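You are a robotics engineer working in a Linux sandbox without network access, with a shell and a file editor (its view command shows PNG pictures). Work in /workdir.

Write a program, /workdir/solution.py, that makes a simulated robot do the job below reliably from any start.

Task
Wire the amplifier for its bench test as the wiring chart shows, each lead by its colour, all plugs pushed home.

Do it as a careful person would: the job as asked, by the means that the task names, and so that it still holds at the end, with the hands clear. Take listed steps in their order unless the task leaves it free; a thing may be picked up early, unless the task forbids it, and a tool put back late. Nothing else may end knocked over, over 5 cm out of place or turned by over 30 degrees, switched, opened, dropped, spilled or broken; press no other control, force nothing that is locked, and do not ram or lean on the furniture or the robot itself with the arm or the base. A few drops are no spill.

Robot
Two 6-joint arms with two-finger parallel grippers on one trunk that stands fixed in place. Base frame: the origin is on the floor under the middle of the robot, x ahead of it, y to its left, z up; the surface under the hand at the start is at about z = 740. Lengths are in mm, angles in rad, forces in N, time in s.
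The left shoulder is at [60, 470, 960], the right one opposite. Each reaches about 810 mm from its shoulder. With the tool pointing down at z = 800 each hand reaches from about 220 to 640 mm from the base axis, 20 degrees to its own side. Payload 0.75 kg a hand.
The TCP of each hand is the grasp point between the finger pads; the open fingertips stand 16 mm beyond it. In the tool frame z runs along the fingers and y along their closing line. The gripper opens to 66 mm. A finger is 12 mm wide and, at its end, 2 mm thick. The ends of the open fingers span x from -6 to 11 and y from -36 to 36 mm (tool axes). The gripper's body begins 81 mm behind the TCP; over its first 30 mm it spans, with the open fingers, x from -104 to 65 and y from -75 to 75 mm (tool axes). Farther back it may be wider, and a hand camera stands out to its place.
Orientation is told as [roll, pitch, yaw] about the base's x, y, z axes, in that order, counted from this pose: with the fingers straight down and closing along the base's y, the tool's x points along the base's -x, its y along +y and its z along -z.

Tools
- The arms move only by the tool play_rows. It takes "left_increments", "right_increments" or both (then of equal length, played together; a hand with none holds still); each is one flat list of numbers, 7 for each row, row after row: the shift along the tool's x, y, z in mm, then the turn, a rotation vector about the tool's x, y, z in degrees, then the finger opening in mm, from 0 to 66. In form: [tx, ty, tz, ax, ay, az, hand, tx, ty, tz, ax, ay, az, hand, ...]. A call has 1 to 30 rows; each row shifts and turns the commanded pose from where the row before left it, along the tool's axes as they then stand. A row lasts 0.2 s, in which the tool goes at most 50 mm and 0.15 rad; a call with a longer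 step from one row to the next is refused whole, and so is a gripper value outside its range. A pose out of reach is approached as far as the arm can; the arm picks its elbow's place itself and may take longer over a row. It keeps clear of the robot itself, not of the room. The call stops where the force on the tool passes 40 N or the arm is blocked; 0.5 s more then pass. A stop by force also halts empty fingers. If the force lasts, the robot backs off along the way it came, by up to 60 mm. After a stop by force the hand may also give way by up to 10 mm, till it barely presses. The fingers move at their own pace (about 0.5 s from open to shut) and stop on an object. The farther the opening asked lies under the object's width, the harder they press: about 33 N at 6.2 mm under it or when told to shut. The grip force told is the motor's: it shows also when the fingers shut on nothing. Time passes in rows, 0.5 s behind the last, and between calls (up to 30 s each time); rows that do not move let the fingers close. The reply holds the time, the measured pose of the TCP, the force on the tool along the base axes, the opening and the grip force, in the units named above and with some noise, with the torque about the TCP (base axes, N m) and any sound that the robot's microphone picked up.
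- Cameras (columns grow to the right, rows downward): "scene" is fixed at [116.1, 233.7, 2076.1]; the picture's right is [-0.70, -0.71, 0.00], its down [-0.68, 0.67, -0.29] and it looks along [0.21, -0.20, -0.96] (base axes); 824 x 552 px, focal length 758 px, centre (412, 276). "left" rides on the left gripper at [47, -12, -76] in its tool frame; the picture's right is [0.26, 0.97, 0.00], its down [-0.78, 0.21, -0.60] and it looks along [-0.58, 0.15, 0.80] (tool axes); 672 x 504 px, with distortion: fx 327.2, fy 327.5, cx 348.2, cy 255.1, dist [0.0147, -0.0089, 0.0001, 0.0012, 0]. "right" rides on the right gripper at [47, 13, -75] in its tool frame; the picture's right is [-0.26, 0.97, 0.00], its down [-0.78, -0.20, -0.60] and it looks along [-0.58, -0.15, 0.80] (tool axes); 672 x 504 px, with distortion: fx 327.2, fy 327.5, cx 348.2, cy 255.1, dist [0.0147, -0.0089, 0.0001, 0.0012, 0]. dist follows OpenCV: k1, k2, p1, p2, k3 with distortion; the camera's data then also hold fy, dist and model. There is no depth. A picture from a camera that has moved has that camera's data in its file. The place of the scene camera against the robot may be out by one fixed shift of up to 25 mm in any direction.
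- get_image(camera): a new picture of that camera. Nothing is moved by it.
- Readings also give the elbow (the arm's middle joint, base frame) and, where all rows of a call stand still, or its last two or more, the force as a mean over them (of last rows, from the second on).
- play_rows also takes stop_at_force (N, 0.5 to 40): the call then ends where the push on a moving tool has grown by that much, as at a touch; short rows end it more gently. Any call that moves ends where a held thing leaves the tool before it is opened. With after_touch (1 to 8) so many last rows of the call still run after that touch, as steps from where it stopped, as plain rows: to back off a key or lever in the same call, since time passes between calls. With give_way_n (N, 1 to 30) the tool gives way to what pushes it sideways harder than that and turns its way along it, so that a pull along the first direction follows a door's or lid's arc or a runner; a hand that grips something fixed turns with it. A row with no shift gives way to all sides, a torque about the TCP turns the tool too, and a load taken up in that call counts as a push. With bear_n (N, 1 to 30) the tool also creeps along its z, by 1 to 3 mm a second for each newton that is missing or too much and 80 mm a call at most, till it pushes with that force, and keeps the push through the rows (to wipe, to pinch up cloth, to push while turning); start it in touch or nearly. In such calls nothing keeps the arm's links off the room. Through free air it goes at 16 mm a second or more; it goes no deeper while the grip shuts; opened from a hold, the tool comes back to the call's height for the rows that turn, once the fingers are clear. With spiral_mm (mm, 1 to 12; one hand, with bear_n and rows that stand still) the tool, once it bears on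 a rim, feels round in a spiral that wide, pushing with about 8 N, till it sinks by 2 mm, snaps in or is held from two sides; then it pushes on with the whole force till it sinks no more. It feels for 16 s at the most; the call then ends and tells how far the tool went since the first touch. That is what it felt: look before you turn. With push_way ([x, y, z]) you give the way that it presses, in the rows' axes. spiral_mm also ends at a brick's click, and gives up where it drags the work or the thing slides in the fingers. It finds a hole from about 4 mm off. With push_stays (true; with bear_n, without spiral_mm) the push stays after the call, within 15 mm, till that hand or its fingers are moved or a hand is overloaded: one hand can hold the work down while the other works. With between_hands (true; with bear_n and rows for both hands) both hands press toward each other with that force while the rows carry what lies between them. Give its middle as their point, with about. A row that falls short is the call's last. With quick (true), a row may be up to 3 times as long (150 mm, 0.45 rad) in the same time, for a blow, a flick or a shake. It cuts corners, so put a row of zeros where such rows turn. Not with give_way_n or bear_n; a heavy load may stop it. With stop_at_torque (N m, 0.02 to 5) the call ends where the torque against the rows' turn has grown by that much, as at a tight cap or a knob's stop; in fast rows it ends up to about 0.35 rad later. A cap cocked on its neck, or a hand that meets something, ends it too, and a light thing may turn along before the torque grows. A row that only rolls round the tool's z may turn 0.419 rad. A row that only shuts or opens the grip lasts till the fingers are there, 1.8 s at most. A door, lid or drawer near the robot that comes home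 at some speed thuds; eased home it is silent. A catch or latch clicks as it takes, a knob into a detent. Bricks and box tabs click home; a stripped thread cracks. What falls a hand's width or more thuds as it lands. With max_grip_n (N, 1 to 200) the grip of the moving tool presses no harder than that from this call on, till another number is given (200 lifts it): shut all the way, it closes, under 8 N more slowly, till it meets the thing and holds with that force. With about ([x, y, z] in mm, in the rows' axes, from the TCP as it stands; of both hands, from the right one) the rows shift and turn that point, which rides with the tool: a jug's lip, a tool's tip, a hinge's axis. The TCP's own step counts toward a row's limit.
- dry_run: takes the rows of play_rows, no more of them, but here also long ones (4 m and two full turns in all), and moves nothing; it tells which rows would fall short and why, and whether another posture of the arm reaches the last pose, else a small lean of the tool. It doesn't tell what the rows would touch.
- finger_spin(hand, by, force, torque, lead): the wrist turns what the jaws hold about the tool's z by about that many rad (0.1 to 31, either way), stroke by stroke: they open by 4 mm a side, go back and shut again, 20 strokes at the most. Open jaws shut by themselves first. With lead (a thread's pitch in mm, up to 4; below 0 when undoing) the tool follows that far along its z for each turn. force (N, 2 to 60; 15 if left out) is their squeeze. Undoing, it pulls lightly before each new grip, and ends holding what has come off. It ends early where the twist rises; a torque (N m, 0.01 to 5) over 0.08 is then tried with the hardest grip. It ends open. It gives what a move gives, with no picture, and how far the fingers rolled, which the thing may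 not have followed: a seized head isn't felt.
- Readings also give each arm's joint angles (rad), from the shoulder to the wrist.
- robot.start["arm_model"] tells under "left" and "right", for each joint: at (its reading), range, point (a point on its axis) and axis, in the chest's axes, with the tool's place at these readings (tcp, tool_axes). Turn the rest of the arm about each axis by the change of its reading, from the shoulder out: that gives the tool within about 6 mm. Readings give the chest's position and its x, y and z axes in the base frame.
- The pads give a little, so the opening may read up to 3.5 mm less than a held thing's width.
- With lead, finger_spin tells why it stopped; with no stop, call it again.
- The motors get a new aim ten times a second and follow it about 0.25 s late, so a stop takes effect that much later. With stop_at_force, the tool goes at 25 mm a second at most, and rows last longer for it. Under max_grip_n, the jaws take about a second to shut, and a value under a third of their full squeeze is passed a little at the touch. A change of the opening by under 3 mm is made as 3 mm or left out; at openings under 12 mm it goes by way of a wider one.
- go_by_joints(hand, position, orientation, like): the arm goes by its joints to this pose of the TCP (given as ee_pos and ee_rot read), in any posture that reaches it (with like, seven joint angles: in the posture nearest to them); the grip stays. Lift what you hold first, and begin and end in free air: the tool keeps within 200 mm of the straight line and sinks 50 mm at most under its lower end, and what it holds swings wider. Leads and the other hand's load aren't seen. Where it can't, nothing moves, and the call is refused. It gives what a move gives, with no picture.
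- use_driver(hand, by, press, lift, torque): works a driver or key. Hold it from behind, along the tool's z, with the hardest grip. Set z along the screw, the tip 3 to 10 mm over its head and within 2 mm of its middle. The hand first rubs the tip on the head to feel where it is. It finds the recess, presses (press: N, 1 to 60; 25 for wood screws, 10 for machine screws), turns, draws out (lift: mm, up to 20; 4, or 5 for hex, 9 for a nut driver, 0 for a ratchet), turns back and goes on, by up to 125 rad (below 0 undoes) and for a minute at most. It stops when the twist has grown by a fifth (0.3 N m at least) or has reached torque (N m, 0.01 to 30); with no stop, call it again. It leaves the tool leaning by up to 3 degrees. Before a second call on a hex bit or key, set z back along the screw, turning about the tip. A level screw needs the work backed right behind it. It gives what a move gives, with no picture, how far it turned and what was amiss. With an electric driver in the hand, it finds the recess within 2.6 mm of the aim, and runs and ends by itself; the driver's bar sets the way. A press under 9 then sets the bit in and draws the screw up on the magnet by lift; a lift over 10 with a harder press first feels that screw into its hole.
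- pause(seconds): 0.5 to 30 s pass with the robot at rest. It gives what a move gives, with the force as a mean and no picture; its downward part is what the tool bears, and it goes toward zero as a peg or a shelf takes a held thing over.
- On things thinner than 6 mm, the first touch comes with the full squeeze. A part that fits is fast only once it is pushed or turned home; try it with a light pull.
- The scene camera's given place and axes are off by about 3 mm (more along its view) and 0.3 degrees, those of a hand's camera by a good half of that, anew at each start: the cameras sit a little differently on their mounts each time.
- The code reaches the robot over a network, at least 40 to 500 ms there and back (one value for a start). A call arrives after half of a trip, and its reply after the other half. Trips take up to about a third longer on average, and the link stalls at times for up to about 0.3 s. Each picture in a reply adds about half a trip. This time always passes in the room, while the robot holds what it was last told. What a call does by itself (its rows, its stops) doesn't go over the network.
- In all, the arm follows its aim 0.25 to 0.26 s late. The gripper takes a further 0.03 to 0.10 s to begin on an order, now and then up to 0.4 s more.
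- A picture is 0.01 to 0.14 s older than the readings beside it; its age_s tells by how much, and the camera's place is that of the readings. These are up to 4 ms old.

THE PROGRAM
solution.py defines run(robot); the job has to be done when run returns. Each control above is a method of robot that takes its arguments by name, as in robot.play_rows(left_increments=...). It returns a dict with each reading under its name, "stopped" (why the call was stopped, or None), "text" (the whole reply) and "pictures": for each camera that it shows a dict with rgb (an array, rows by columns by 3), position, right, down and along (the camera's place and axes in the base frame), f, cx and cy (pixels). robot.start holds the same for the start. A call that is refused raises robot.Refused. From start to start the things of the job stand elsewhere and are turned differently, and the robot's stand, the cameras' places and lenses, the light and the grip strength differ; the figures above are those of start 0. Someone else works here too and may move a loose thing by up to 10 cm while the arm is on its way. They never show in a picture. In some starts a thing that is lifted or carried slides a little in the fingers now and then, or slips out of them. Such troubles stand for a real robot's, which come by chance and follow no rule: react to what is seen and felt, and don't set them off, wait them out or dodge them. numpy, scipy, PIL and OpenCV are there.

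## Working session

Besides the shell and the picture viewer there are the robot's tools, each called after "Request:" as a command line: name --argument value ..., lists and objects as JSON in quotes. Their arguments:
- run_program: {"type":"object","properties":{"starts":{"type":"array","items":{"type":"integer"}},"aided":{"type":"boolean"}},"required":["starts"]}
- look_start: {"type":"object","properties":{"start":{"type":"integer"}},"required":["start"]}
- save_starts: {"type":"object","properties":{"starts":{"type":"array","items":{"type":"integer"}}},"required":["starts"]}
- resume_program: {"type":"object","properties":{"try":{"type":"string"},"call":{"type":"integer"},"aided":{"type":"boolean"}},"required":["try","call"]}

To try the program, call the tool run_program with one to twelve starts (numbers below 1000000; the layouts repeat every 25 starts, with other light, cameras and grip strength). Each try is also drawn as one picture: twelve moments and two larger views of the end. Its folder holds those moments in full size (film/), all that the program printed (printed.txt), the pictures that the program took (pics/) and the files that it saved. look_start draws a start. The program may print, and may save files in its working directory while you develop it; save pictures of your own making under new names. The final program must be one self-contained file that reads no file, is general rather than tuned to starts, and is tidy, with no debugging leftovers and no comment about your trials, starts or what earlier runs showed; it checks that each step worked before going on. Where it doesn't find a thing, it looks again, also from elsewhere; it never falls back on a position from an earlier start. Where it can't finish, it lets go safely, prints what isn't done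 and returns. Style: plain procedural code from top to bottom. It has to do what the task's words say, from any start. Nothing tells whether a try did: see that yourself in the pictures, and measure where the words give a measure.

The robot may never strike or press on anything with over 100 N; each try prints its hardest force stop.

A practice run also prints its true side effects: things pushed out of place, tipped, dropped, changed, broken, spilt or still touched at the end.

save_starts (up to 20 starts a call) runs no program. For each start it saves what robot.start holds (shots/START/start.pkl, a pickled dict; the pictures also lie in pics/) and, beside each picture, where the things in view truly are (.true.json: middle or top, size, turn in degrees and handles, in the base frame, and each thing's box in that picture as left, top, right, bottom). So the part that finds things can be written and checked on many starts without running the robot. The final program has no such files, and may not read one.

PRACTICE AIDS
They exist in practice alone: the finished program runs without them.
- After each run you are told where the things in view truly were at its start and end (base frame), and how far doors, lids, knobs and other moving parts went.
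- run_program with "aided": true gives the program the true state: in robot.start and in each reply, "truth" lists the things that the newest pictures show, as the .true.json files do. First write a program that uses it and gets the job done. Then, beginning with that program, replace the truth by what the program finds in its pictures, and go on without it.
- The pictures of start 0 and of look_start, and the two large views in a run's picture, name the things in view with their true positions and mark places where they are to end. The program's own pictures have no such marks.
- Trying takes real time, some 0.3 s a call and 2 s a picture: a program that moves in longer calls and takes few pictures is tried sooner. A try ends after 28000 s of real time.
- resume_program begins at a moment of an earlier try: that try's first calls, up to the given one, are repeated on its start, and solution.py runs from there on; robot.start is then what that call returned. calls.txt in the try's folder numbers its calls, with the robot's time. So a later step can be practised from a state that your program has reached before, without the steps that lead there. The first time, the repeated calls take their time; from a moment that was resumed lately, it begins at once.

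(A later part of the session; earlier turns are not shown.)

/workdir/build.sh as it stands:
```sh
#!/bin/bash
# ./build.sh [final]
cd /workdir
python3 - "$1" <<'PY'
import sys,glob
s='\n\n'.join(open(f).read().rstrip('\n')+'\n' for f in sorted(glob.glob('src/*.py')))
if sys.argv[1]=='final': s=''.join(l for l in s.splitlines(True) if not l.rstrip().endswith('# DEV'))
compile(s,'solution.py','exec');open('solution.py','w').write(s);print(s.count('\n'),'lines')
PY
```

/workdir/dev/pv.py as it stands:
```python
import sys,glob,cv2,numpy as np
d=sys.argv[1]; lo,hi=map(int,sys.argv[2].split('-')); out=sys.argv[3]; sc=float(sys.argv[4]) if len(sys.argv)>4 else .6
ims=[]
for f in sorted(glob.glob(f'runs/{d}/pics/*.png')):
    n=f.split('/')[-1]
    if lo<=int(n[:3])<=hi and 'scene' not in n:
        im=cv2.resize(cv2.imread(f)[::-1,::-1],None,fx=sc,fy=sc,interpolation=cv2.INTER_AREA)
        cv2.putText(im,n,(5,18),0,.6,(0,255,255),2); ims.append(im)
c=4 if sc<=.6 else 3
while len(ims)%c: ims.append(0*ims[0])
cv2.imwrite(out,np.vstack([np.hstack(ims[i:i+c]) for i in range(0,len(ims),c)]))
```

Request:
resume_program --try "027_start700007" --call 238 --aided true

```text
start 700007: the program ran to its end; ended at 452 s after 96 calls; force stops 0; side effects: none; picture: runs/033_start700007/film.png
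truly, at the start (base frame, mm): red lead middle [513.0, -50.0, 743.0]; red plug middle [482.0, -186.0, 746.0], turned -24.0 degrees; red plug middle [451.0, -165.0, 746.0], turned 137.0 degrees; blue lead middle [368.0, 157.0, 743.0]; blue plug middle [383.0, 19.0, 746.0], turned 169.0 degrees; blue plug middle [345.0, 20.0, 746.0], turned 8.0 degrees; yellow lead middle [286.0, 37.0, 743.0]; yellow plug middle [335.0, -93.0, 746.0], turned 23.0 degrees; yellow plug middle [298.0, -101.0, 746.0], turned 23.0 degrees; green lead middle [465.0, -447.0, 743.0]; green plug middle [524.0, -313.0, 747.0], turned -10.0 degrees; green plug middle [488.0, -302.0, 747.0], turned 157.0 degrees; black lead middle [306.0, -378.0, 743.0]; black plug middle [346.0, -248.0, 746.0], turned 0.0 degrees; black plug middle [309.0, -242.0, 746.0], turned 160.0 degrees; wiring chart middle [755.0, -214.0, 891.0], turned -93.0 degrees
truly, at the end (base frame, mm): red lead middle [486.0, 114.0, 754.0]; red plug middle [541.0, 20.0, 778.0], turned -91.0 degrees; red plug middle [541.0, 210.0, 778.0], turned -95.0 degrees; blue lead middle [442.0, 77.0, 763.0]; blue plug middle [541.0, 160.0, 778.0], turned 94.0 degrees; blue plug middle [541.0, -84.0, 778.0], turned -92.0 degrees; yellow lead middle [439.0, -13.0, 758.0]; yellow plug middle [541.0, -136.0, 778.0], turned -100.0 degrees; yellow plug middle [541.0, 110.0, 778.0], turned 169.0 degrees; green lead middle [465.0, -447.0, 743.0]; green plug middle [524.0, -313.0, 747.0], turned -10.0 degrees; green plug middle [488.0, -302.0, 747.0], turned 157.0 degrees; black lead middle [306.0, -378.0, 743.0]; black plug middle [346.0, -248.0, 746.0], turned 0.0 degrees; black plug middle [309.0, -242.0, 746.0], turned 160.0 degrees; finger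 link middle [368.0, -685.0, 778.0], turned 90.0 degrees
{'CH1', 'tester A', 'tester REF', 'CH3', 'REF', 'tester B'}
```

```bash
cd /workdir && grep -n "drape\|rake\|HOME\|setback\|in socket" runs/033*/trace.txt; ls runs/033*/pics | head -30; python3 dev/pv.py 033_start700007 0-5 v/a.png 0.8
```

```text
12:   drape tester REF 88 True
13:   in socket tester REF [0. 0. 0.] agree 0.00
14:== rake tester REF -8.5 left 1.8352859064444198
37:   drape tester REF 0 True
134:   HOME tester REF
147:   drape REF 0 True
244:   HOME REF
257:   in socket tester REF [ 0.5 -0.3 -0.7] agree 1.00
267:   in socket REF [ 0.6 -0.4 -0.8] agree 1.00
276_left.json
276_left.png
281_left.json
281_left.png
291_left.json
291_left.png
294_right.json
294_right.png
297_left.json
297_left.png
300_left.json
300_left.png
307_left.json
307_left.png
312_left.json
312_left.png
332_right.json
332_right.png
334_right.json
334_right.png
337_right.json
337_right.png
340_right.json
340_right.png
346_right.json
346_right.png
351_right.json
351_right.png
373_left.json
373_left.pngTraceback (most recent call last):
  File "/workdir/dev/pv.py", line 11, in <module>
    cv2.imwrite(out,np.vstack([np.hstack(ims[i:i+c]) for i in range(0,len(ims),c)]))
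                    ~~~~~~~~~^^^^^^^^^^^^^^^^^^^^^^^^^^^^^^^^^^^^^^^^^^^^^^^^^^^^^^
    return _nx.concatenate(arrs, 0, dtype=dtype, casting=casting)
           ~~~~~~~~~~~~~~~^^^^^^^^^^^^^^^^^^^^^^^^^^^^^^^^^^^^^^^
ValueError: need at least one array to concatenate
```

View /workdir/v/a.png

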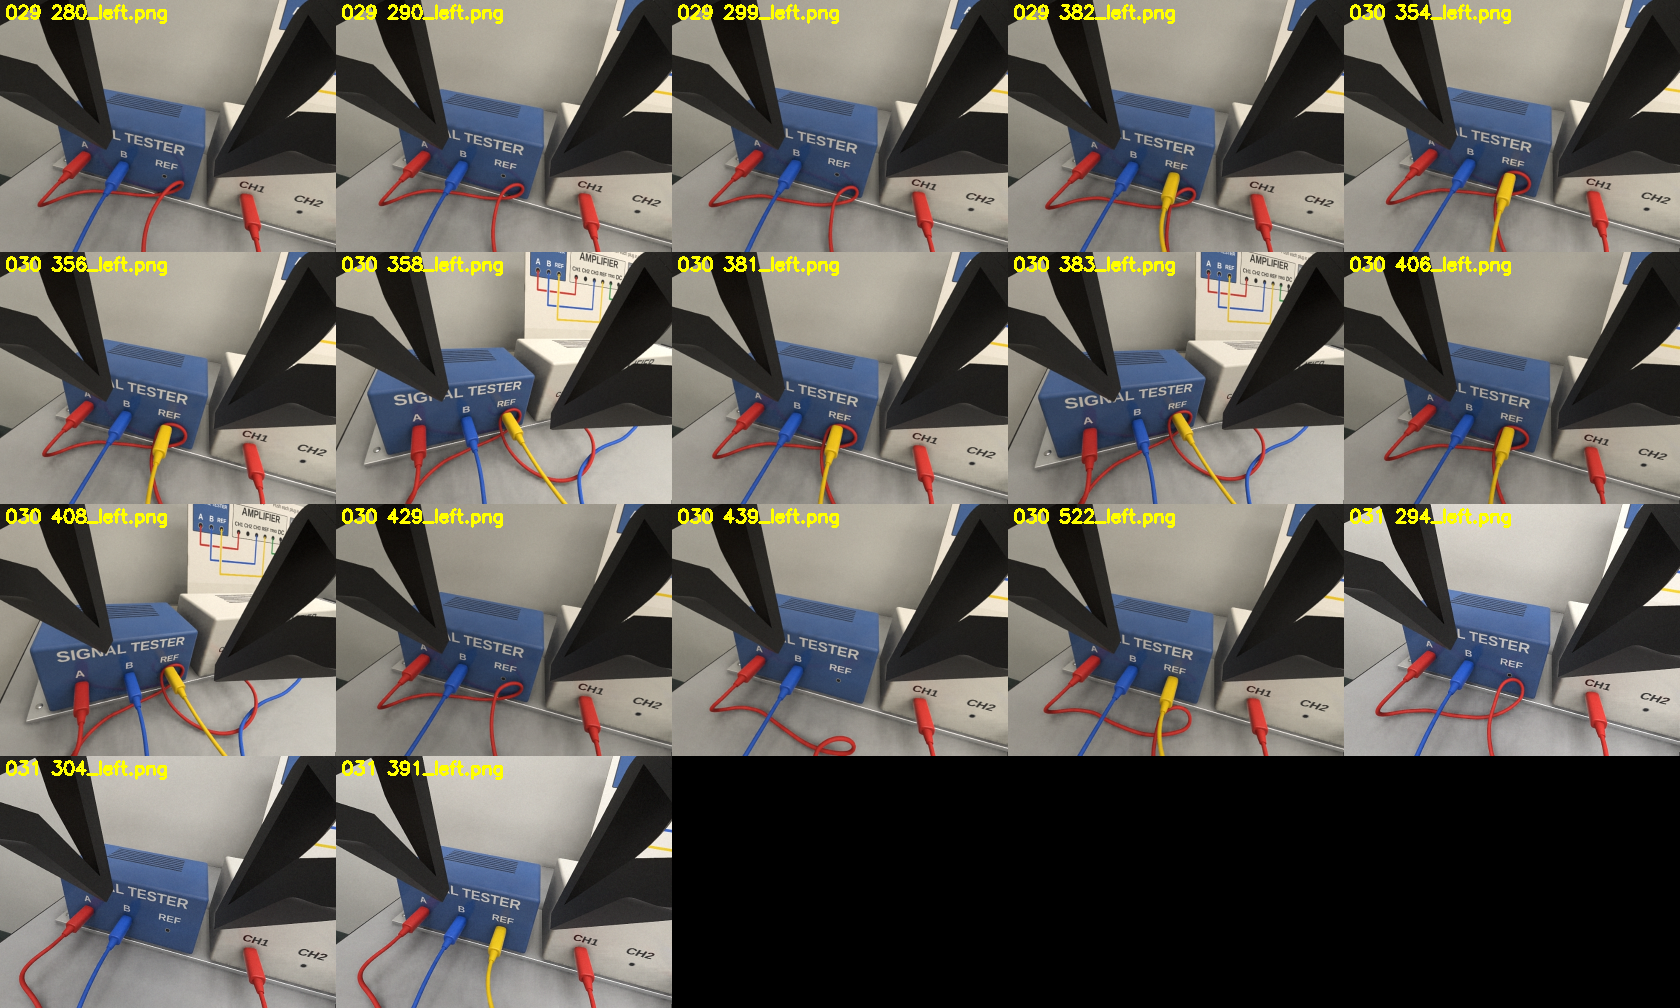

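```bash
cd /workdir && ./build.sh final && awk 'length>120' solution.py; grep -n "DEV\|say(\|pickle\|LOG\|TRACE\|tag" solution.py; python3 - <<'EOF'
import ast,re
s=open('/workdir/solution.py').read();t=ast.parse(s)
names=[]
for n in t.body:
    if isinstance(n,(ast.FunctionDef,ast.ClassDef)): names.append(n.name)
    elif isinstance(n,ast.Assign):
        for x in ast.walk(n.targets[0]):
            if isinstance(x,ast.Name): names.append(x.id)
print([n for n in names if len(re.findall(r'\b'+n+r'\b',s))<2])
import builtins
for f in [n for n in t.body if isinstance(n,ast.FunctionDef)]:
    st={x.id for x in ast.walk(f) if isinstance(x,ast.Name) and isinstance(x.ctx,ast.Store)}|{a.arg for x in ast.walk(f) if isinstance(x,ast.arguments) for a in x.args+([x.vararg] if x.vararg else [])}|{x.name for x in ast.walk(f) if isinstance(x,(ast.FunctionDef,ast.ExceptHandler))}
    ld={x.id for x in ast.walk(f) if isinstance(x,ast.Name) and isinstance(x.ctx,ast.Load)}
    un=st-ld-{'_',f.name}; und=ld-st-set(names)-set(dir(builtins))-{'np','cv2','re','itertools','Rotation','least_squares'}
    if un-{None} or und: print(f.name,un,und)
EOF
cp solution.py bak/final_c.py; rm -rf bak/src_final_c; cp -r src bak/src_final_c; tail -25 solution.py
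```

```text
1671 lines
[]
glide set() {'step'}
        for socket in list(SOCKETS) if count else sockets:
            for _ in range(TRIES):
                if socket in job["unsure"]:
                    attempt(job, inspect, socket)
                elif socket in sockets and socket not in job["plugged"]:
                    attempt(job, clear_socket, socket)
                    if socket not in job["unsure"]:
                        attempt(job, wire, socket)
        if count and not job["handled"]:
            break


def run(robot):
    drawing, marks = draw_panel()
    job = {"robot": robot, "arms": {side: new_arm(robot.start, side) for side in ("left", "right")},
           "rig": RIG_GUESS.copy(), "drawing": drawing, "marks": marks, "sightings": {"left": [], "right": []},
           "clear": np.zeros(MAP_SIZE, bool), "scopes": {}, "last seen": {colour: [] for colour in WIRING},
           "setbacks": 0, "failed grips": [], "relays": [], "wedged": [], "snags": [], "pushed again": [],
           "plugged": set(), "unsure": set(), "sounds": []}
    if attempt(job, survey) or attempt(job, survey):
        wire_all(job)
    for arm in job["arms"].values():
        attempt(job, park, arm)
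    missing = [f"{colour} in {socket}" for socket, colour in COLOURS.items() if socket not in job["plugged"]]
    print("Not done: " + ", ".join(missing) if missing else "All ten plugs are home.")
```

Request:
run_program --starts '[125,126,127,129,130,131,132,133,134,137,140,141]'

```text
start 125: the program ran to its end; ended at 806 s after 539 calls; force stops 0; side effects: none; picture: runs/034_start125/film.png
truly, at the start (base frame, mm): red lead middle [524.0, 131.0, 744.0]; red plug middle [504.0, -6.0, 746.0], turned 135.0 degrees; red plug middle [473.0, 16.0, 746.0], turned 134.0 degrees; blue lead middle [435.0, 74.0, 743.0]; blue plug middle [399.0, -59.0, 746.0], turned 147.0 degrees; blue plug middle [364.0, -45.0, 746.0], turned -13.0 degrees; yellow lead middle [278.0, 161.0, 743.0]; yellow plug middle [308.0, 26.0, 746.0], turned 15.0 degrees; yellow plug middle [271.0, 23.0, 746.0], turned 15.0 degrees; green lead middle [479.0, -352.0, 743.0]; green plug middle [525.0, -213.0, 747.0], turned -4.0 degrees; green plug middle [488.0, -206.0, 747.0], turned 163.0 degrees; black lead middle [313.0, -322.0, 743.0]; black plug middle [388.0, -208.0, 746.0], turned -15.0 degrees; black plug middle [353.0, -192.0, 746.0], turned 144.0 degrees
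truly, at the end (base frame, mm): red lead middle [498.0, 208.0, 754.0]; red plug middle [541.0, 70.0, 778.0], turned 88.0 degrees; red plug middle [541.0, 260.0, 778.0], turned -92.0 degrees; blue lead middle [498.0, 125.0, 755.0]; blue plug middle [541.0, -34.0, 778.0], turned 89.0 degrees; blue plug middle [541.0, 210.0, 778.0], turned -92.0 degrees; yellow lead middle [422.0, 38.0, 758.0]; yellow plug middle [541.0, 160.0, 778.0], turned 89.0 degrees; yellow plug middle [541.0, -86.0, 778.0], turned -90.0 degrees; green lead middle [432.0, -266.0, 757.0]; green plug middle [549.0, -290.0, 778.0], turned -90.0 degrees; green plug middle [549.0, -138.0, 778.0], turned 89.0 degrees; black lead middle [416.0, -295.0, 756.0]; black plug middle [539.0, -395.0, 778.0], turned -88.0 degrees; black plug middle [539.0, -190.0, 778.0], turned -67.0 degrees; finger link middle [368.0, -635.0, 778.0], turned 90.0 degrees
All ten plugs are home.

start 126: the program ran to its end; ended at 808 s after 579 calls; force stops 0; side effects: none; picture: runs/034_start126/film.png
truly, at the start (base frame, mm): red lead middle [481.0, 22.0, 743.0]; red plug middle [519.0, -109.0, 746.0], turned -8.0 degrees; red plug middle [483.0, -97.0, 746.0], turned 153.0 degrees; blue lead middle [447.0, 132.0, 743.0]; blue plug middle [465.0, -5.0, 746.0], turned 82.0 degrees; blue plug middle [427.0, -4.0, 746.0], turned 9.0 degrees; yellow lead middle [253.0, 71.0, 742.0]; yellow plug middle [333.0, -42.0, 746.0], turned -161.0 degrees; yellow plug middle [299.0, -60.0, 746.0], turned -161.0 degrees; green lead middle [482.0, -362.0, 743.0]; green plug middle [494.0, -216.0, 747.0], turned 9.0 degrees; green plug middle [456.0, -218.0, 747.0], turned 176.0 degrees; black lead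 middle [281.0, -332.0, 743.0]; black plug middle [342.0, -210.0, 746.0], turned -9.0 degrees; black plug middle [306.0, -198.0, 746.0], turned 151.0 degrees; wiring chart middle [760.0, -176.0, 891.0], turned -87.0 degrees
truly, at the end (base frame, mm): red lead middle [499.0, 152.0, 754.0]; red plug middle [541.0, 20.0, 778.0], turned 88.0 degrees; red plug middle [541.0, 210.0, 778.0], turned -92.0 degrees; blue lead middle [439.0, 37.0, 758.0]; blue plug middle [541.0, -84.0, 778.0], turned -91.0 degrees; blue plug middle [541.0, 160.0, 778.0], turned 161.0 degrees; yellow lead middle [421.0, -13.0, 758.0]; yellow plug middle [541.0, 110.0, 778.0], turned 95.0 degrees; yellow plug middle [541.0, -137.0, 778.0], turned 74.0 degrees; green lead middle [420.0, -267.0, 756.0]; green plug middle [549.0, -188.0, 778.0], turned -81.0 degrees; green plug middle [549.0, -340.0, 778.0], turned -90.0 degrees; black lead middle [416.0, -343.0, 757.0]; black plug middle [538.0, -445.0, 778.0], turned 60.0 degrees; black plug middle [539.0, -240.0, 778.0], turned 104.0 degrees; finger link middle [368.0, -685.0, 778.0], turned 90.0 degrees
All ten plugs are home.

start 127: the program ran to its end; ended at 778 s after 534 calls; force stops 0; side effects: none; picture: runs/034_start127/film.png
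truly, at the start (base frame, mm): red lead middle [463.0, 174.0, 743.0]; red plug middle [477.0, 37.0, 746.0], turned 8.0 degrees; red plug middle [439.0, 38.0, 746.0], turned 169.0 degrees; blue lead middle [410.0, 75.0, 743.0]; blue plug middle [408.0, -65.0, 746.0], turned 152.0 degrees; blue plug middle [372.0, -52.0, 746.0], turned -10.0 degrees; yellow lead middle [322.0, 63.0, 743.0]; yellow plug middle [304.0, -74.0, 746.0], turned -5.0 degrees; yellow plug middle [268.0, -64.0, 746.0], turned -5.0 degrees; green lead middle [456.0, -299.0, 743.0]; green plug middle [432.0, -153.0, 747.0], turned 30.0 degrees; green plug middle [397.0, -168.0, 747.0], turned -163.0 degrees; black lead middle [297.0, -282.0, 743.0]; black plug middle [292.0, -146.0, 746.0], turned 20.0 degrees; black plug middle [255.0, -152.0, 746.0], turned 180.0 degrees
truly, at the end (base frame, mm): red lead middle [384.0, 168.0, 760.0]; red plug middle [491.0, 260.0, 778.0], turned 88.0 degrees; red plug middle [491.0, 70.0, 778.0], turned -87.0 degrees; blue lead middle [400.0, 93.0, 761.0]; blue plug middle [491.0, -34.0, 778.0], turned 89.0 degrees; blue plug middle [491.0, 210.0, 778.0], turned -92.0 degrees; yellow lead middle [394.0, 38.0, 762.0]; yellow plug middle [491.0, -86.0, 778.0], turned -82.0 degrees; yellow plug middle [491.0, 160.0, 778.0], turned -157.0 degrees; green lead middle [373.0, -218.0, 755.0]; green plug middle [499.0, -138.0, 778.0], turned 55.0 degrees; green plug middle [499.0, -290.0, 778.0], turned 100.0 degrees; black lead middle [366.0, -294.0, 757.0]; black plug middle [489.0, -395.0, 778.0], turned -90.0 degrees; black plug middle [489.0, -190.0, 777.0], turned -80.0 degrees; finger link middle [318.0, -635.0, 778.0], turned 90.0 degrees
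All ten plugs are home.

start 129: the program ran to its end; ended at 839 s after 528 calls; force stops 0; side effects: none; picture: runs/034_start129/film.png
truly, at the start (base frame, mm): red lead middle [514.0, -1.0, 743.0]; red plug middle [519.0, -140.0, 746.0], turned -4.0 degrees; red plug middle [482.0, -131.0, 746.0], turned 157.0 degrees; blue lead middle [412.0, 75.0, 744.0]; blue plug middle [414.0, -65.0, 746.0], turned 166.0 degrees; blue plug middle [377.0, -58.0, 746.0], turned 165.0 degrees; yellow lead middle [371.0, 144.0, 743.0]; yellow plug middle [324.0, 19.0, 746.0], turned 143.0 degrees; yellow plug middle [289.0, 27.0, 746.0], turned 0.0 degrees; green lead middle [515.0, -416.0, 743.0]; green plug middle [500.0, -269.0, 747.0], turned 27.0 degrees; green plug middle [465.0, -283.0, 747.0], turned -166.0 degrees; black lead middle [300.0, -442.0, 743.0]; black plug middle [367.0, -324.0, 746.0], turned -12.0 degrees; black plug middle [332.0, -310.0, 746.0], turned 148.0 degrees
truly, at the end (base frame, mm): red lead middle [505.0, 115.0, 758.0]; red plug middle [541.0, 19.0, 778.0], turned -89.0 degrees; red plug middle [541.0, 210.0, 778.0], turned -92.0 degrees; blue lead middle [471.0, 25.0, 768.0]; blue plug middle [541.0, -84.0, 778.0], turned -94.0 degrees; blue plug middle [541.0, 159.0, 778.0], turned -96.0 degrees; yellow lead middle [472.0, -23.0, 779.0]; yellow plug middle [541.0, -136.0, 778.0], turned 89.0 degrees; yellow plug middle [541.0, 110.0, 778.0], turned -98.0 degrees; green lead middle [411.0, -255.0, 756.0]; green plug middle [549.0, -340.0, 778.0], turned -87.0 degrees; green plug middle [549.0, -188.0, 778.0], turned 89.0 degrees; black lead middle [415.0, -344.0, 757.0]; black plug middle [538.0, -445.0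, 778.0], turned -83.0 degrees; black plug middle [539.0, -240.0, 778.0], turned -85.0 degrees; finger link middle [368.0, -685.0, 778.0], turned 90.0 degrees
All ten plugs are home.

start 130: the program ran to its end; ended at 809 s after 592 calls; force stops 0; side effects: none; picture: runs/034_start130/film.png
truly, at the start (base frame, mm): red lead middle [492.0, 173.0, 743.0]; red plug middle [517.0, 38.0, 746.0], turned 12.0 degrees; red plug middle [479.0, 36.0, 746.0], turned 11.0 degrees; blue lead middle [475.0, 83.0, 743.0]; blue plug middle [517.0, -49.0, 746.0], turned 180.0 degrees; blue plug middle [479.0, -56.0, 746.0], turned 19.0 degrees; yellow lead middle [366.0, 183.0, 743.0]; yellow plug middle [321.0, 53.0, 746.0], turned -17.0 degrees; yellow plug middle [287.0, 70.0, 746.0], turned -17.0 degrees; green lead middle [525.0, -327.0, 743.0]; green plug middle [505.0, -181.0, 747.0], turned 37.0 degrees; green plug middle [473.0, -201.0, 747.0], turned -155.0 degrees; black lead middle [395.0, -440.0, 743.0]; black plug middle [406.0, -304.0, 746.0], turned 13.0 degrees; black plug middle [368.0, -307.0, 746.0], turned 173.0 degrees; wiring chart middle [761.0, -140.0, 891.0], turned -88.0 degrees
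truly, at the end (base frame, mm): red lead middle [457.0, 131.0, 762.0]; red plug middle [541.0, 210.0, 778.0], turned 90.0 degrees; red plug middle [541.0, 20.0, 778.0], turned 89.0 degrees; blue lead middle [440.0, 39.0, 761.0]; blue plug middle [540.0, -84.0, 778.0], turned -93.0 degrees; blue plug middle [541.0, 160.0, 778.0], turned 93.0 degrees; yellow lead middle [439.0, -13.0, 760.0]; yellow plug middle [541.0, -136.0, 778.0], turned -84.0 degrees; yellow plug middle [541.0, 110.0, 778.0], turned 91.0 degrees; green lead middle [422.0, -271.0, 755.0]; green plug middle [549.0, -188.0, 778.0], turned 87.0 degrees; green plug middle [549.0, -340.0, 778.0], turned -90.0 degrees; black lead middle [416.0, -343.0, 757.0]; black plug middle [539.0, -445.0, 778.0], turned -89.0 degrees; black plug middle [539.0, -240.0, 778.0], turned -79.0 degrees; finger link middle [369.0, -685.0, 778.0], turned 90.0 degrees
the red plug isn't where it was
the red plug isn't where it was
All ten plugs are home.

start 131: the program ran to its end; ended at 806 s after 582 calls; force stops 0; side effects: none; picture: runs/034_start131/film.png
truly, at the start (base frame, mm): red lead middle [448.0, 137.0, 743.0]; red plug middle [508.0, 12.0, 746.0], turned 28.0 degrees; red plug middle [471.0, 1.0, 746.0], turned 173.0 degrees; blue lead middle [474.0, -52.0, 743.0]; blue plug middle [500.0, -179.0, 746.0], turned 134.0 degrees; blue plug middle [469.0, -156.0, 746.0], turned -28.0 degrees; yellow lead middle [390.0, -97.0, 743.0]; yellow plug middle [428.0, -230.0, 746.0], turned 18.0 degrees; yellow plug middle [391.0, -235.0, 746.0], turned 18.0 degrees; green lead middle [515.0, -447.0, 743.0]; green plug middle [514.0, -300.0, 747.0], turned 14.0 degrees; green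 plug middle [477.0, -306.0, 747.0], turned -179.0 degrees; black lead middle [433.0, -442.0, 743.0]; black plug middle [377.0, -318.0, 746.0], turned 42.0 degrees; black plug middle [345.0, -339.0, 746.0], turned -157.0 degrees
truly, at the end (base frame, mm): red lead middle [455.0, 101.0, 771.0]; red plug middle [541.0, 160.0, 778.0], turned 97.0 degrees; red plug middle [540.0, -30.0, 778.0], turned 90.0 degrees; blue lead middle [518.0, -14.0, 758.0]; blue plug middle [541.0, -134.0, 778.0], turned -104.0 degrees; blue plug middle [541.0, 110.0, 778.0], turned 87.0 degrees; yellow lead middle [499.0, -34.0, 757.0]; yellow plug middle [541.0, -186.0, 778.0], turned -89.0 degrees; yellow plug middle [541.0, 60.0, 778.0], turned 88.0 degrees; green lead middle [477.0, -369.0, 766.0]; green plug middle [549.0, -238.0, 778.0], turned 90.0 degrees; green plug middle [549.0, -390.0, 778.0], turned -91.0 degrees; black lead middle [431.0, -394.0, 759.0]; black plug middle [539.0, -290.0, 778.0], turned -86.0 degrees; black plug middle [539.0, -495.0, 778.0], turned 90.0 degrees; finger link middle [368.0, -735.0, 778.0], turned 90.0 degrees
the black plug isn't where it was
the black plug isn't where it was
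All ten plugs are home.

start 132: the program ran to its end; ended at 680 s after 511 calls; force stops 0; side effects: none; picture: runs/034_start132/film.png
truly, at the start (base frame, mm): red lead middle [513.0, -50.0, 743.0]; red plug middle [482.0, -186.0, 746.0], turned -24.0 degrees; red plug middle [451.0, -165.0, 746.0], turned 137.0 degrees; blue lead middle [368.0, 157.0, 743.0]; blue plug middle [383.0, 19.0, 746.0], turned 169.0 degrees; blue plug middle [345.0, 20.0, 746.0], turned 8.0 degrees; yellow lead middle [286.0, 37.0, 743.0]; yellow plug middle [335.0, -93.0, 746.0], turned 23.0 degrees; yellow plug middle [298.0, -101.0, 746.0], turned 23.0 degrees; green lead middle [465.0, -447.0, 743.0]; green plug middle [524.0, -313.0, 747.0], turned -10.0 degrees; green plug middle [488.0, -302.0, 747.0], turned 157.0 degrees; black lead middle [306.0, -378.0, 743.0]; black plug middle [346.0, -248.0, 746.0], turned 0.0 degrees; black plug middle [309.0, -242.0, 746.0], turned 160.0 degrees; wiring chart middle [755.0, -214.0, 891.0], turned -93.0 degrees
truly, at the end (base frame, mm): red lead middle [495.0, 121.0, 760.0]; red plug middle [541.0, 20.0, 778.0], turned -92.0 degrees; red plug middle [541.0, 210.0, 778.0], turned -90.0 degrees; blue lead middle [487.0, 99.0, 771.0]; blue plug middle [541.0, 160.0, 778.0], turned 118.0 degrees; blue plug middle [541.0, -84.0, 778.0], turned -91.0 degrees; yellow lead middle [438.0, -11.0, 760.0]; yellow plug middle [541.0, -136.0, 778.0], turned 164.0 degrees; yellow plug middle [541.0, 110.0, 778.0], turned 89.0 degrees; green lead middle [432.0, -315.0, 756.0]; green plug middle [549.0, -340.0, 778.0], turned -90.0 degrees; green plug middle [549.0, -188.0, 778.0], turned -88.0 degrees; black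 lead middle [416.0, -344.0, 755.0]; black plug middle [538.0, -445.0, 777.0], turned -73.0 degrees; black plug middle [538.0, -240.0, 777.0], turned -78.0 degrees; finger link middle [368.0, -685.0, 778.0], turned 90.0 degrees
All ten plugs are home.

start 133: the program ran to its end; ended at 882 s after 564 calls; force stops 0; side effects: none; picture: runs/034_start133/film.png
truly, at the start (base frame, mm): red lead middle [519.0, 102.0, 743.0]; red plug middle [546.0, -33.0, 746.0], turned 13.0 degrees; red plug middle [508.0, -35.0, 746.0], turned 174.0 degrees; blue lead middle [360.0, -30.0, 743.0]; blue plug middle [432.0, -148.0, 746.0], turned -166.0 degrees; blue plug middle [397.0, -164.0, 746.0], turned 33.0 degrees; yellow lead middle [296.0, 134.0, 743.0]; yellow plug middle [298.0, -5.0, 746.0], turned 3.0 degrees; yellow plug middle [261.0, 0.0, 746.0], turned 3.0 degrees; green lead middle [476.0, -390.0, 743.0]; green plug middle [527.0, -253.0, 747.0], turned -6.0 degrees; green plug middle [490.0, -245.0, 747.0], turned 161.0 degrees; black lead middle [301.0, -287.0, 743.0]; black plug middle [317.0, -152.0, 746.0], turned 11.0 degrees; black plug middle [279.0, -153.0, 746.0], turned 171.0 degrees
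truly, at the end (base frame, mm): red lead middle [496.0, 160.0, 755.0]; red plug middle [541.0, 20.0, 778.0], turned 88.0 degrees; red plug middle [541.0, 210.0, 778.0], turned -142.0 degrees; blue lead middle [478.0, 73.0, 759.0]; blue plug middle [541.0, -84.0, 778.0], turned -91.0 degrees; blue plug middle [541.0, 160.0, 778.0], turned 105.0 degrees; yellow lead middle [422.0, -13.0, 757.0]; yellow plug middle [541.0, 110.0, 778.0], turned -102.0 degrees; yellow plug middle [541.0, -136.0, 778.0], turned 109.0 degrees; green lead middle [421.0, -267.0, 756.0]; green plug middle [549.0, -188.0, 778.0], turned 73.0 degrees; green plug middle [549.0, -340.0, 778.0], turned -90.0 degrees; black lead middle [416.0, -344.0, 758.0]; black plug middle [539.0, -445.0, 778.0], turned -90.0 degrees; black plug middle [539.0, -240.0, 778.0], turned -87.0 degrees; finger link middle [368.0, -685.0, 778.0], turned 90.0 degrees
All ten plugs are home.

start 134: the program ran to its end; ended at 651 s after 499 calls; force stops 0; side effects: none; picture: runs/034_start134/film.png
truly, at the start (base frame, mm): red lead middle [437.0, 119.0, 743.0]; red plug middle [427.0, -19.0, 746.0], turned -2.0 degrees; red plug middle [389.0, -11.0, 746.0], turned 158.0 degrees; blue lead middle [332.0, 87.0, 743.0]; blue plug middle [345.0, -50.0, 746.0], turned 168.0 degrees; blue plug middle [307.0, -49.0, 746.0], turned 7.0 degrees; yellow lead middle [282.0, 197.0, 743.0]; yellow plug middle [268.0, 59.0, 746.0], turned -4.0 degrees; yellow plug middle [232.0, 68.0, 746.0], turned -4.0 degrees; green lead middle [352.0, -289.0, 743.0]; green plug middle [406.0, -153.0, 747.0], turned -8.0 degrees; green plug middle [369.0, -144.0, 747.0], turned 160.0 degrees; black lead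 middle [251.0, -387.0, 743.0]; black plug middle [346.0, -290.0, 746.0], turned -26.0 degrees; black plug middle [316.0, -267.0, 746.0], turned 134.0 degrees
truly, at the end (base frame, mm): red lead middle [448.0, 198.0, 755.0]; red plug middle [491.0, 70.0, 778.0], turned 90.0 degrees; red plug middle [491.0, 260.0, 778.0], turned -92.0 degrees; blue lead middle [398.0, 90.0, 759.0]; blue plug middle [491.0, -34.0, 778.0], turned 89.0 degrees; blue plug middle [491.0, 210.0, 778.0], turned -93.0 degrees; yellow lead middle [371.0, 38.0, 758.0]; yellow plug middle [491.0, 160.0, 778.0], turned -108.0 degrees; yellow plug middle [491.0, -86.0, 778.0], turned -148.0 degrees; green lead middle [376.0, -259.0, 755.0]; green plug middle [499.0, -290.0, 778.0], turned -90.0 degrees; green plug middle [499.0, -138.0, 778.0], turned -72.0 degrees; black lead middle [380.0, -296.0, 763.0]; black plug middle [489.0, -190.0, 778.0], turned -84.0 degrees; black plug middle [488.0, -395.0, 779.0], turned -96.0 degrees; finger link middle [318.0, -635.0, 778.0], turned 90.0 degrees
All ten plugs are home.

start 137: the program ran to its end; ended at 1144 s after 651 calls; force stops 0; side effects: none; picture: runs/034_start137/film.png
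truly, at the start (base frame, mm): red lead middle [523.0, 129.0, 743.0]; red plug middle [511.0, -11.0, 746.0], turned -15.0 degrees; red plug middle [477.0, 5.0, 746.0], turned 145.0 degrees; blue lead middle [452.0, 0.0, 743.0]; blue plug middle [421.0, -137.0, 746.0], turned 134.0 degrees; blue plug middle [391.0, -114.0, 746.0], turned -28.0 degrees; yellow lead middle [289.0, 75.0, 743.0]; yellow plug middle [331.0, -57.0, 746.0], turned 20.0 degrees; yellow plug middle [294.0, -63.0, 746.0], turned 20.0 degrees; green lead middle [529.0, -310.0, 743.0]; green plug middle [531.0, -162.0, 747.0], turned 23.0 degrees; green plug middle [495.0, -173.0, 747.0], turned -170.0 degrees; black lead middle [382.0, -365.0, 743.0]; black plug middle [409.0, -232.0, 746.0], turned 7.0 degrees; black plug middle [371.0, -230.0, 746.0], turned 166.0 degrees; wiring chart middle [750.0, -140.0, 891.0], turned -93.0 degrees
truly, at the end (base frame, mm): red lead middle [499.0, 149.0, 757.0]; red plug middle [541.0, 210.0, 778.0], turned -103.0 degrees; red plug middle [541.0, 20.0, 778.0], turned 89.0 degrees; blue lead middle [491.0, 56.0, 756.0]; blue plug middle [541.0, -84.0, 778.0], turned -88.0 degrees; blue plug middle [541.0, 160.0, 778.0], turned 88.0 degrees; yellow lead middle [439.0, -12.0, 760.0]; yellow plug middle [541.0, -136.0, 778.0], turned -91.0 degrees; yellow plug middle [541.0, 110.0, 778.0], turned 90.0 degrees; green lead middle [433.0, -280.0, 757.0]; green plug middle [549.0, -188.0, 778.0], turned -84.0 degrees; green plug middle [549.0, -340.0, 778.0], turned -89.0 degrees; black lead middle [430.0, -340.0, 756.0]; black plug middle [539.0, -240.0, 778.0], turned 99.0 degrees; black plug middle [539.0, -445.0, 778.0], turned -85.0 degrees; finger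 link middle [369.0, -685.0, 778.0], turned 90.0 degrees
All ten plugs are home.

start 140: the program ran to its end; ended at 763 s after 565 calls; force stops 0; side effects: none; picture: runs/034_start140/film.png
truly, at the start (base frame, mm): red lead middle [480.0, 2.0, 743.0]; red plug middle [539.0, -121.0, 746.0], turned 31.0 degrees; red plug middle [504.0, -135.0, 746.0], turned -168.0 degrees; blue lead middle [420.0, 185.0, 743.0]; blue plug middle [428.0, 47.0, 746.0], turned 166.0 degrees; blue plug middle [390.0, 50.0, 746.0], turned 5.0 degrees; yellow lead middle [304.0, 85.0, 743.0]; yellow plug middle [306.0, -53.0, 746.0], turned 3.0 degrees; yellow plug middle [268.0, -48.0, 746.0], turned 3.0 degrees; green lead middle [478.0, -451.0, 743.0]; green plug middle [524.0, -313.0, 747.0], turned -4.0 degrees; green plug middle [487.0, -305.0, 747.0], turned 163.0 degrees; black lead middle [335.0, -238.0, 743.0]; black plug middle [425.0, -135.0, 746.0], turned -23.0 degrees; black plug middle [393.0, -115.0, 746.0], turned 137.0 degrees
truly, at the end (base frame, mm): red lead middle [500.0, 129.0, 754.0]; red plug middle [541.0, 20.0, 778.0], turned 89.0 degrees; red plug middle [541.0, 210.0, 778.0], turned -99.0 degrees; blue lead middle [438.0, 38.0, 759.0]; blue plug middle [541.0, -84.0, 778.0], turned -89.0 degrees; blue plug middle [541.0, 160.0, 778.0], turned -123.0 degrees; yellow lead middle [439.0, -13.0, 759.0]; yellow plug middle [541.0, -136.0, 778.0], turned 100.0 degrees; yellow plug middle [541.0, 110.0, 778.0], turned 94.0 degrees; green lead middle [411.0, -264.0, 755.0]; green plug middle [549.0, -340.0, 778.0], turned -88.0 degrees; green plug middle [549.0, -188.0, 778.0], turned 88.0 degrees; black lead middle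 [416.0, -344.0, 756.0]; black plug middle [538.0, -445.0, 778.0], turned -56.0 degrees; black plug middle [538.0, -240.0, 778.0], turned -87.0 degrees; finger link middle [368.0, -685.0, 778.0], turned 90.0 degrees
All ten plugs are home.

start 141: the program ran to its end; ended at 796 s after 598 calls; force stops 0; side effects: none; picture: runs/034_start141/film.png
truly, at the start (base frame, mm): red lead middle [502.0, 85.0, 743.0]; red plug middle [486.0, -51.0, 746.0], turned -4.0 degrees; red plug middle [448.0, -41.0, 746.0], turned 3.0 degrees; blue lead middle [494.0, -35.0, 743.0]; blue plug middle [491.0, -165.0, 746.0], turned 152.0 degrees; blue plug middle [450.0, -173.0, 746.0], turned 165.0 degrees; yellow lead middle [377.0, 47.0, 743.0]; yellow plug middle [315.0, -76.0, 746.0], turned -25.0 degrees; yellow plug middle [283.0, -54.0, 746.0], turned -25.0 degrees; green lead middle [484.0, -406.0, 743.0]; green plug middle [494.0, -260.0, 747.0], turned 10.0 degrees; green plug middle [457.0, -262.0, 747.0], turned 177.0 degrees; black lead middle [302.0, -406.0, 743.0]; black plug middle [389.0, -300.0, 746.0], turned -21.0 degrees; black plug middle [356.0, -281.0, 746.0], turned 138.0 degrees
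truly, at the end (base frame, mm): red lead middle [504.0, 123.0, 756.0]; red plug middle [541.0, 210.0, 778.0], turned -91.0 degrees; red plug middle [541.0, 20.0, 778.0], turned 89.0 degrees; blue lead middle [498.0, 63.0, 759.0]; blue plug middle [541.0, -85.0, 778.0], turned -87.0 degrees; blue plug middle [541.0, 160.0, 778.0], turned -90.0 degrees; yellow lead middle [447.0, -12.0, 760.0]; yellow plug middle [541.0, -136.0, 778.0], turned -133.0 degrees; yellow plug middle [541.0, 110.0, 778.0], turned -95.0 degrees; green lead middle [427.0, -300.0, 757.0]; green plug middle [549.0, -340.0, 778.0], turned -88.0 degrees; green plug middle [549.0, -188.0, 778.0], turned -85.0 degrees; black lead middle [428.0, -343.0, 756.0]; black plug middle [539.0, -240.0, 778.0], turned -89.0 degrees; black plug middle [538.0, -445.0, 778.0], turned -86.0 degrees; finger link middle [368.0, -685.0, 778.0], turned 90.0 degrees
All ten plugs are home.
```

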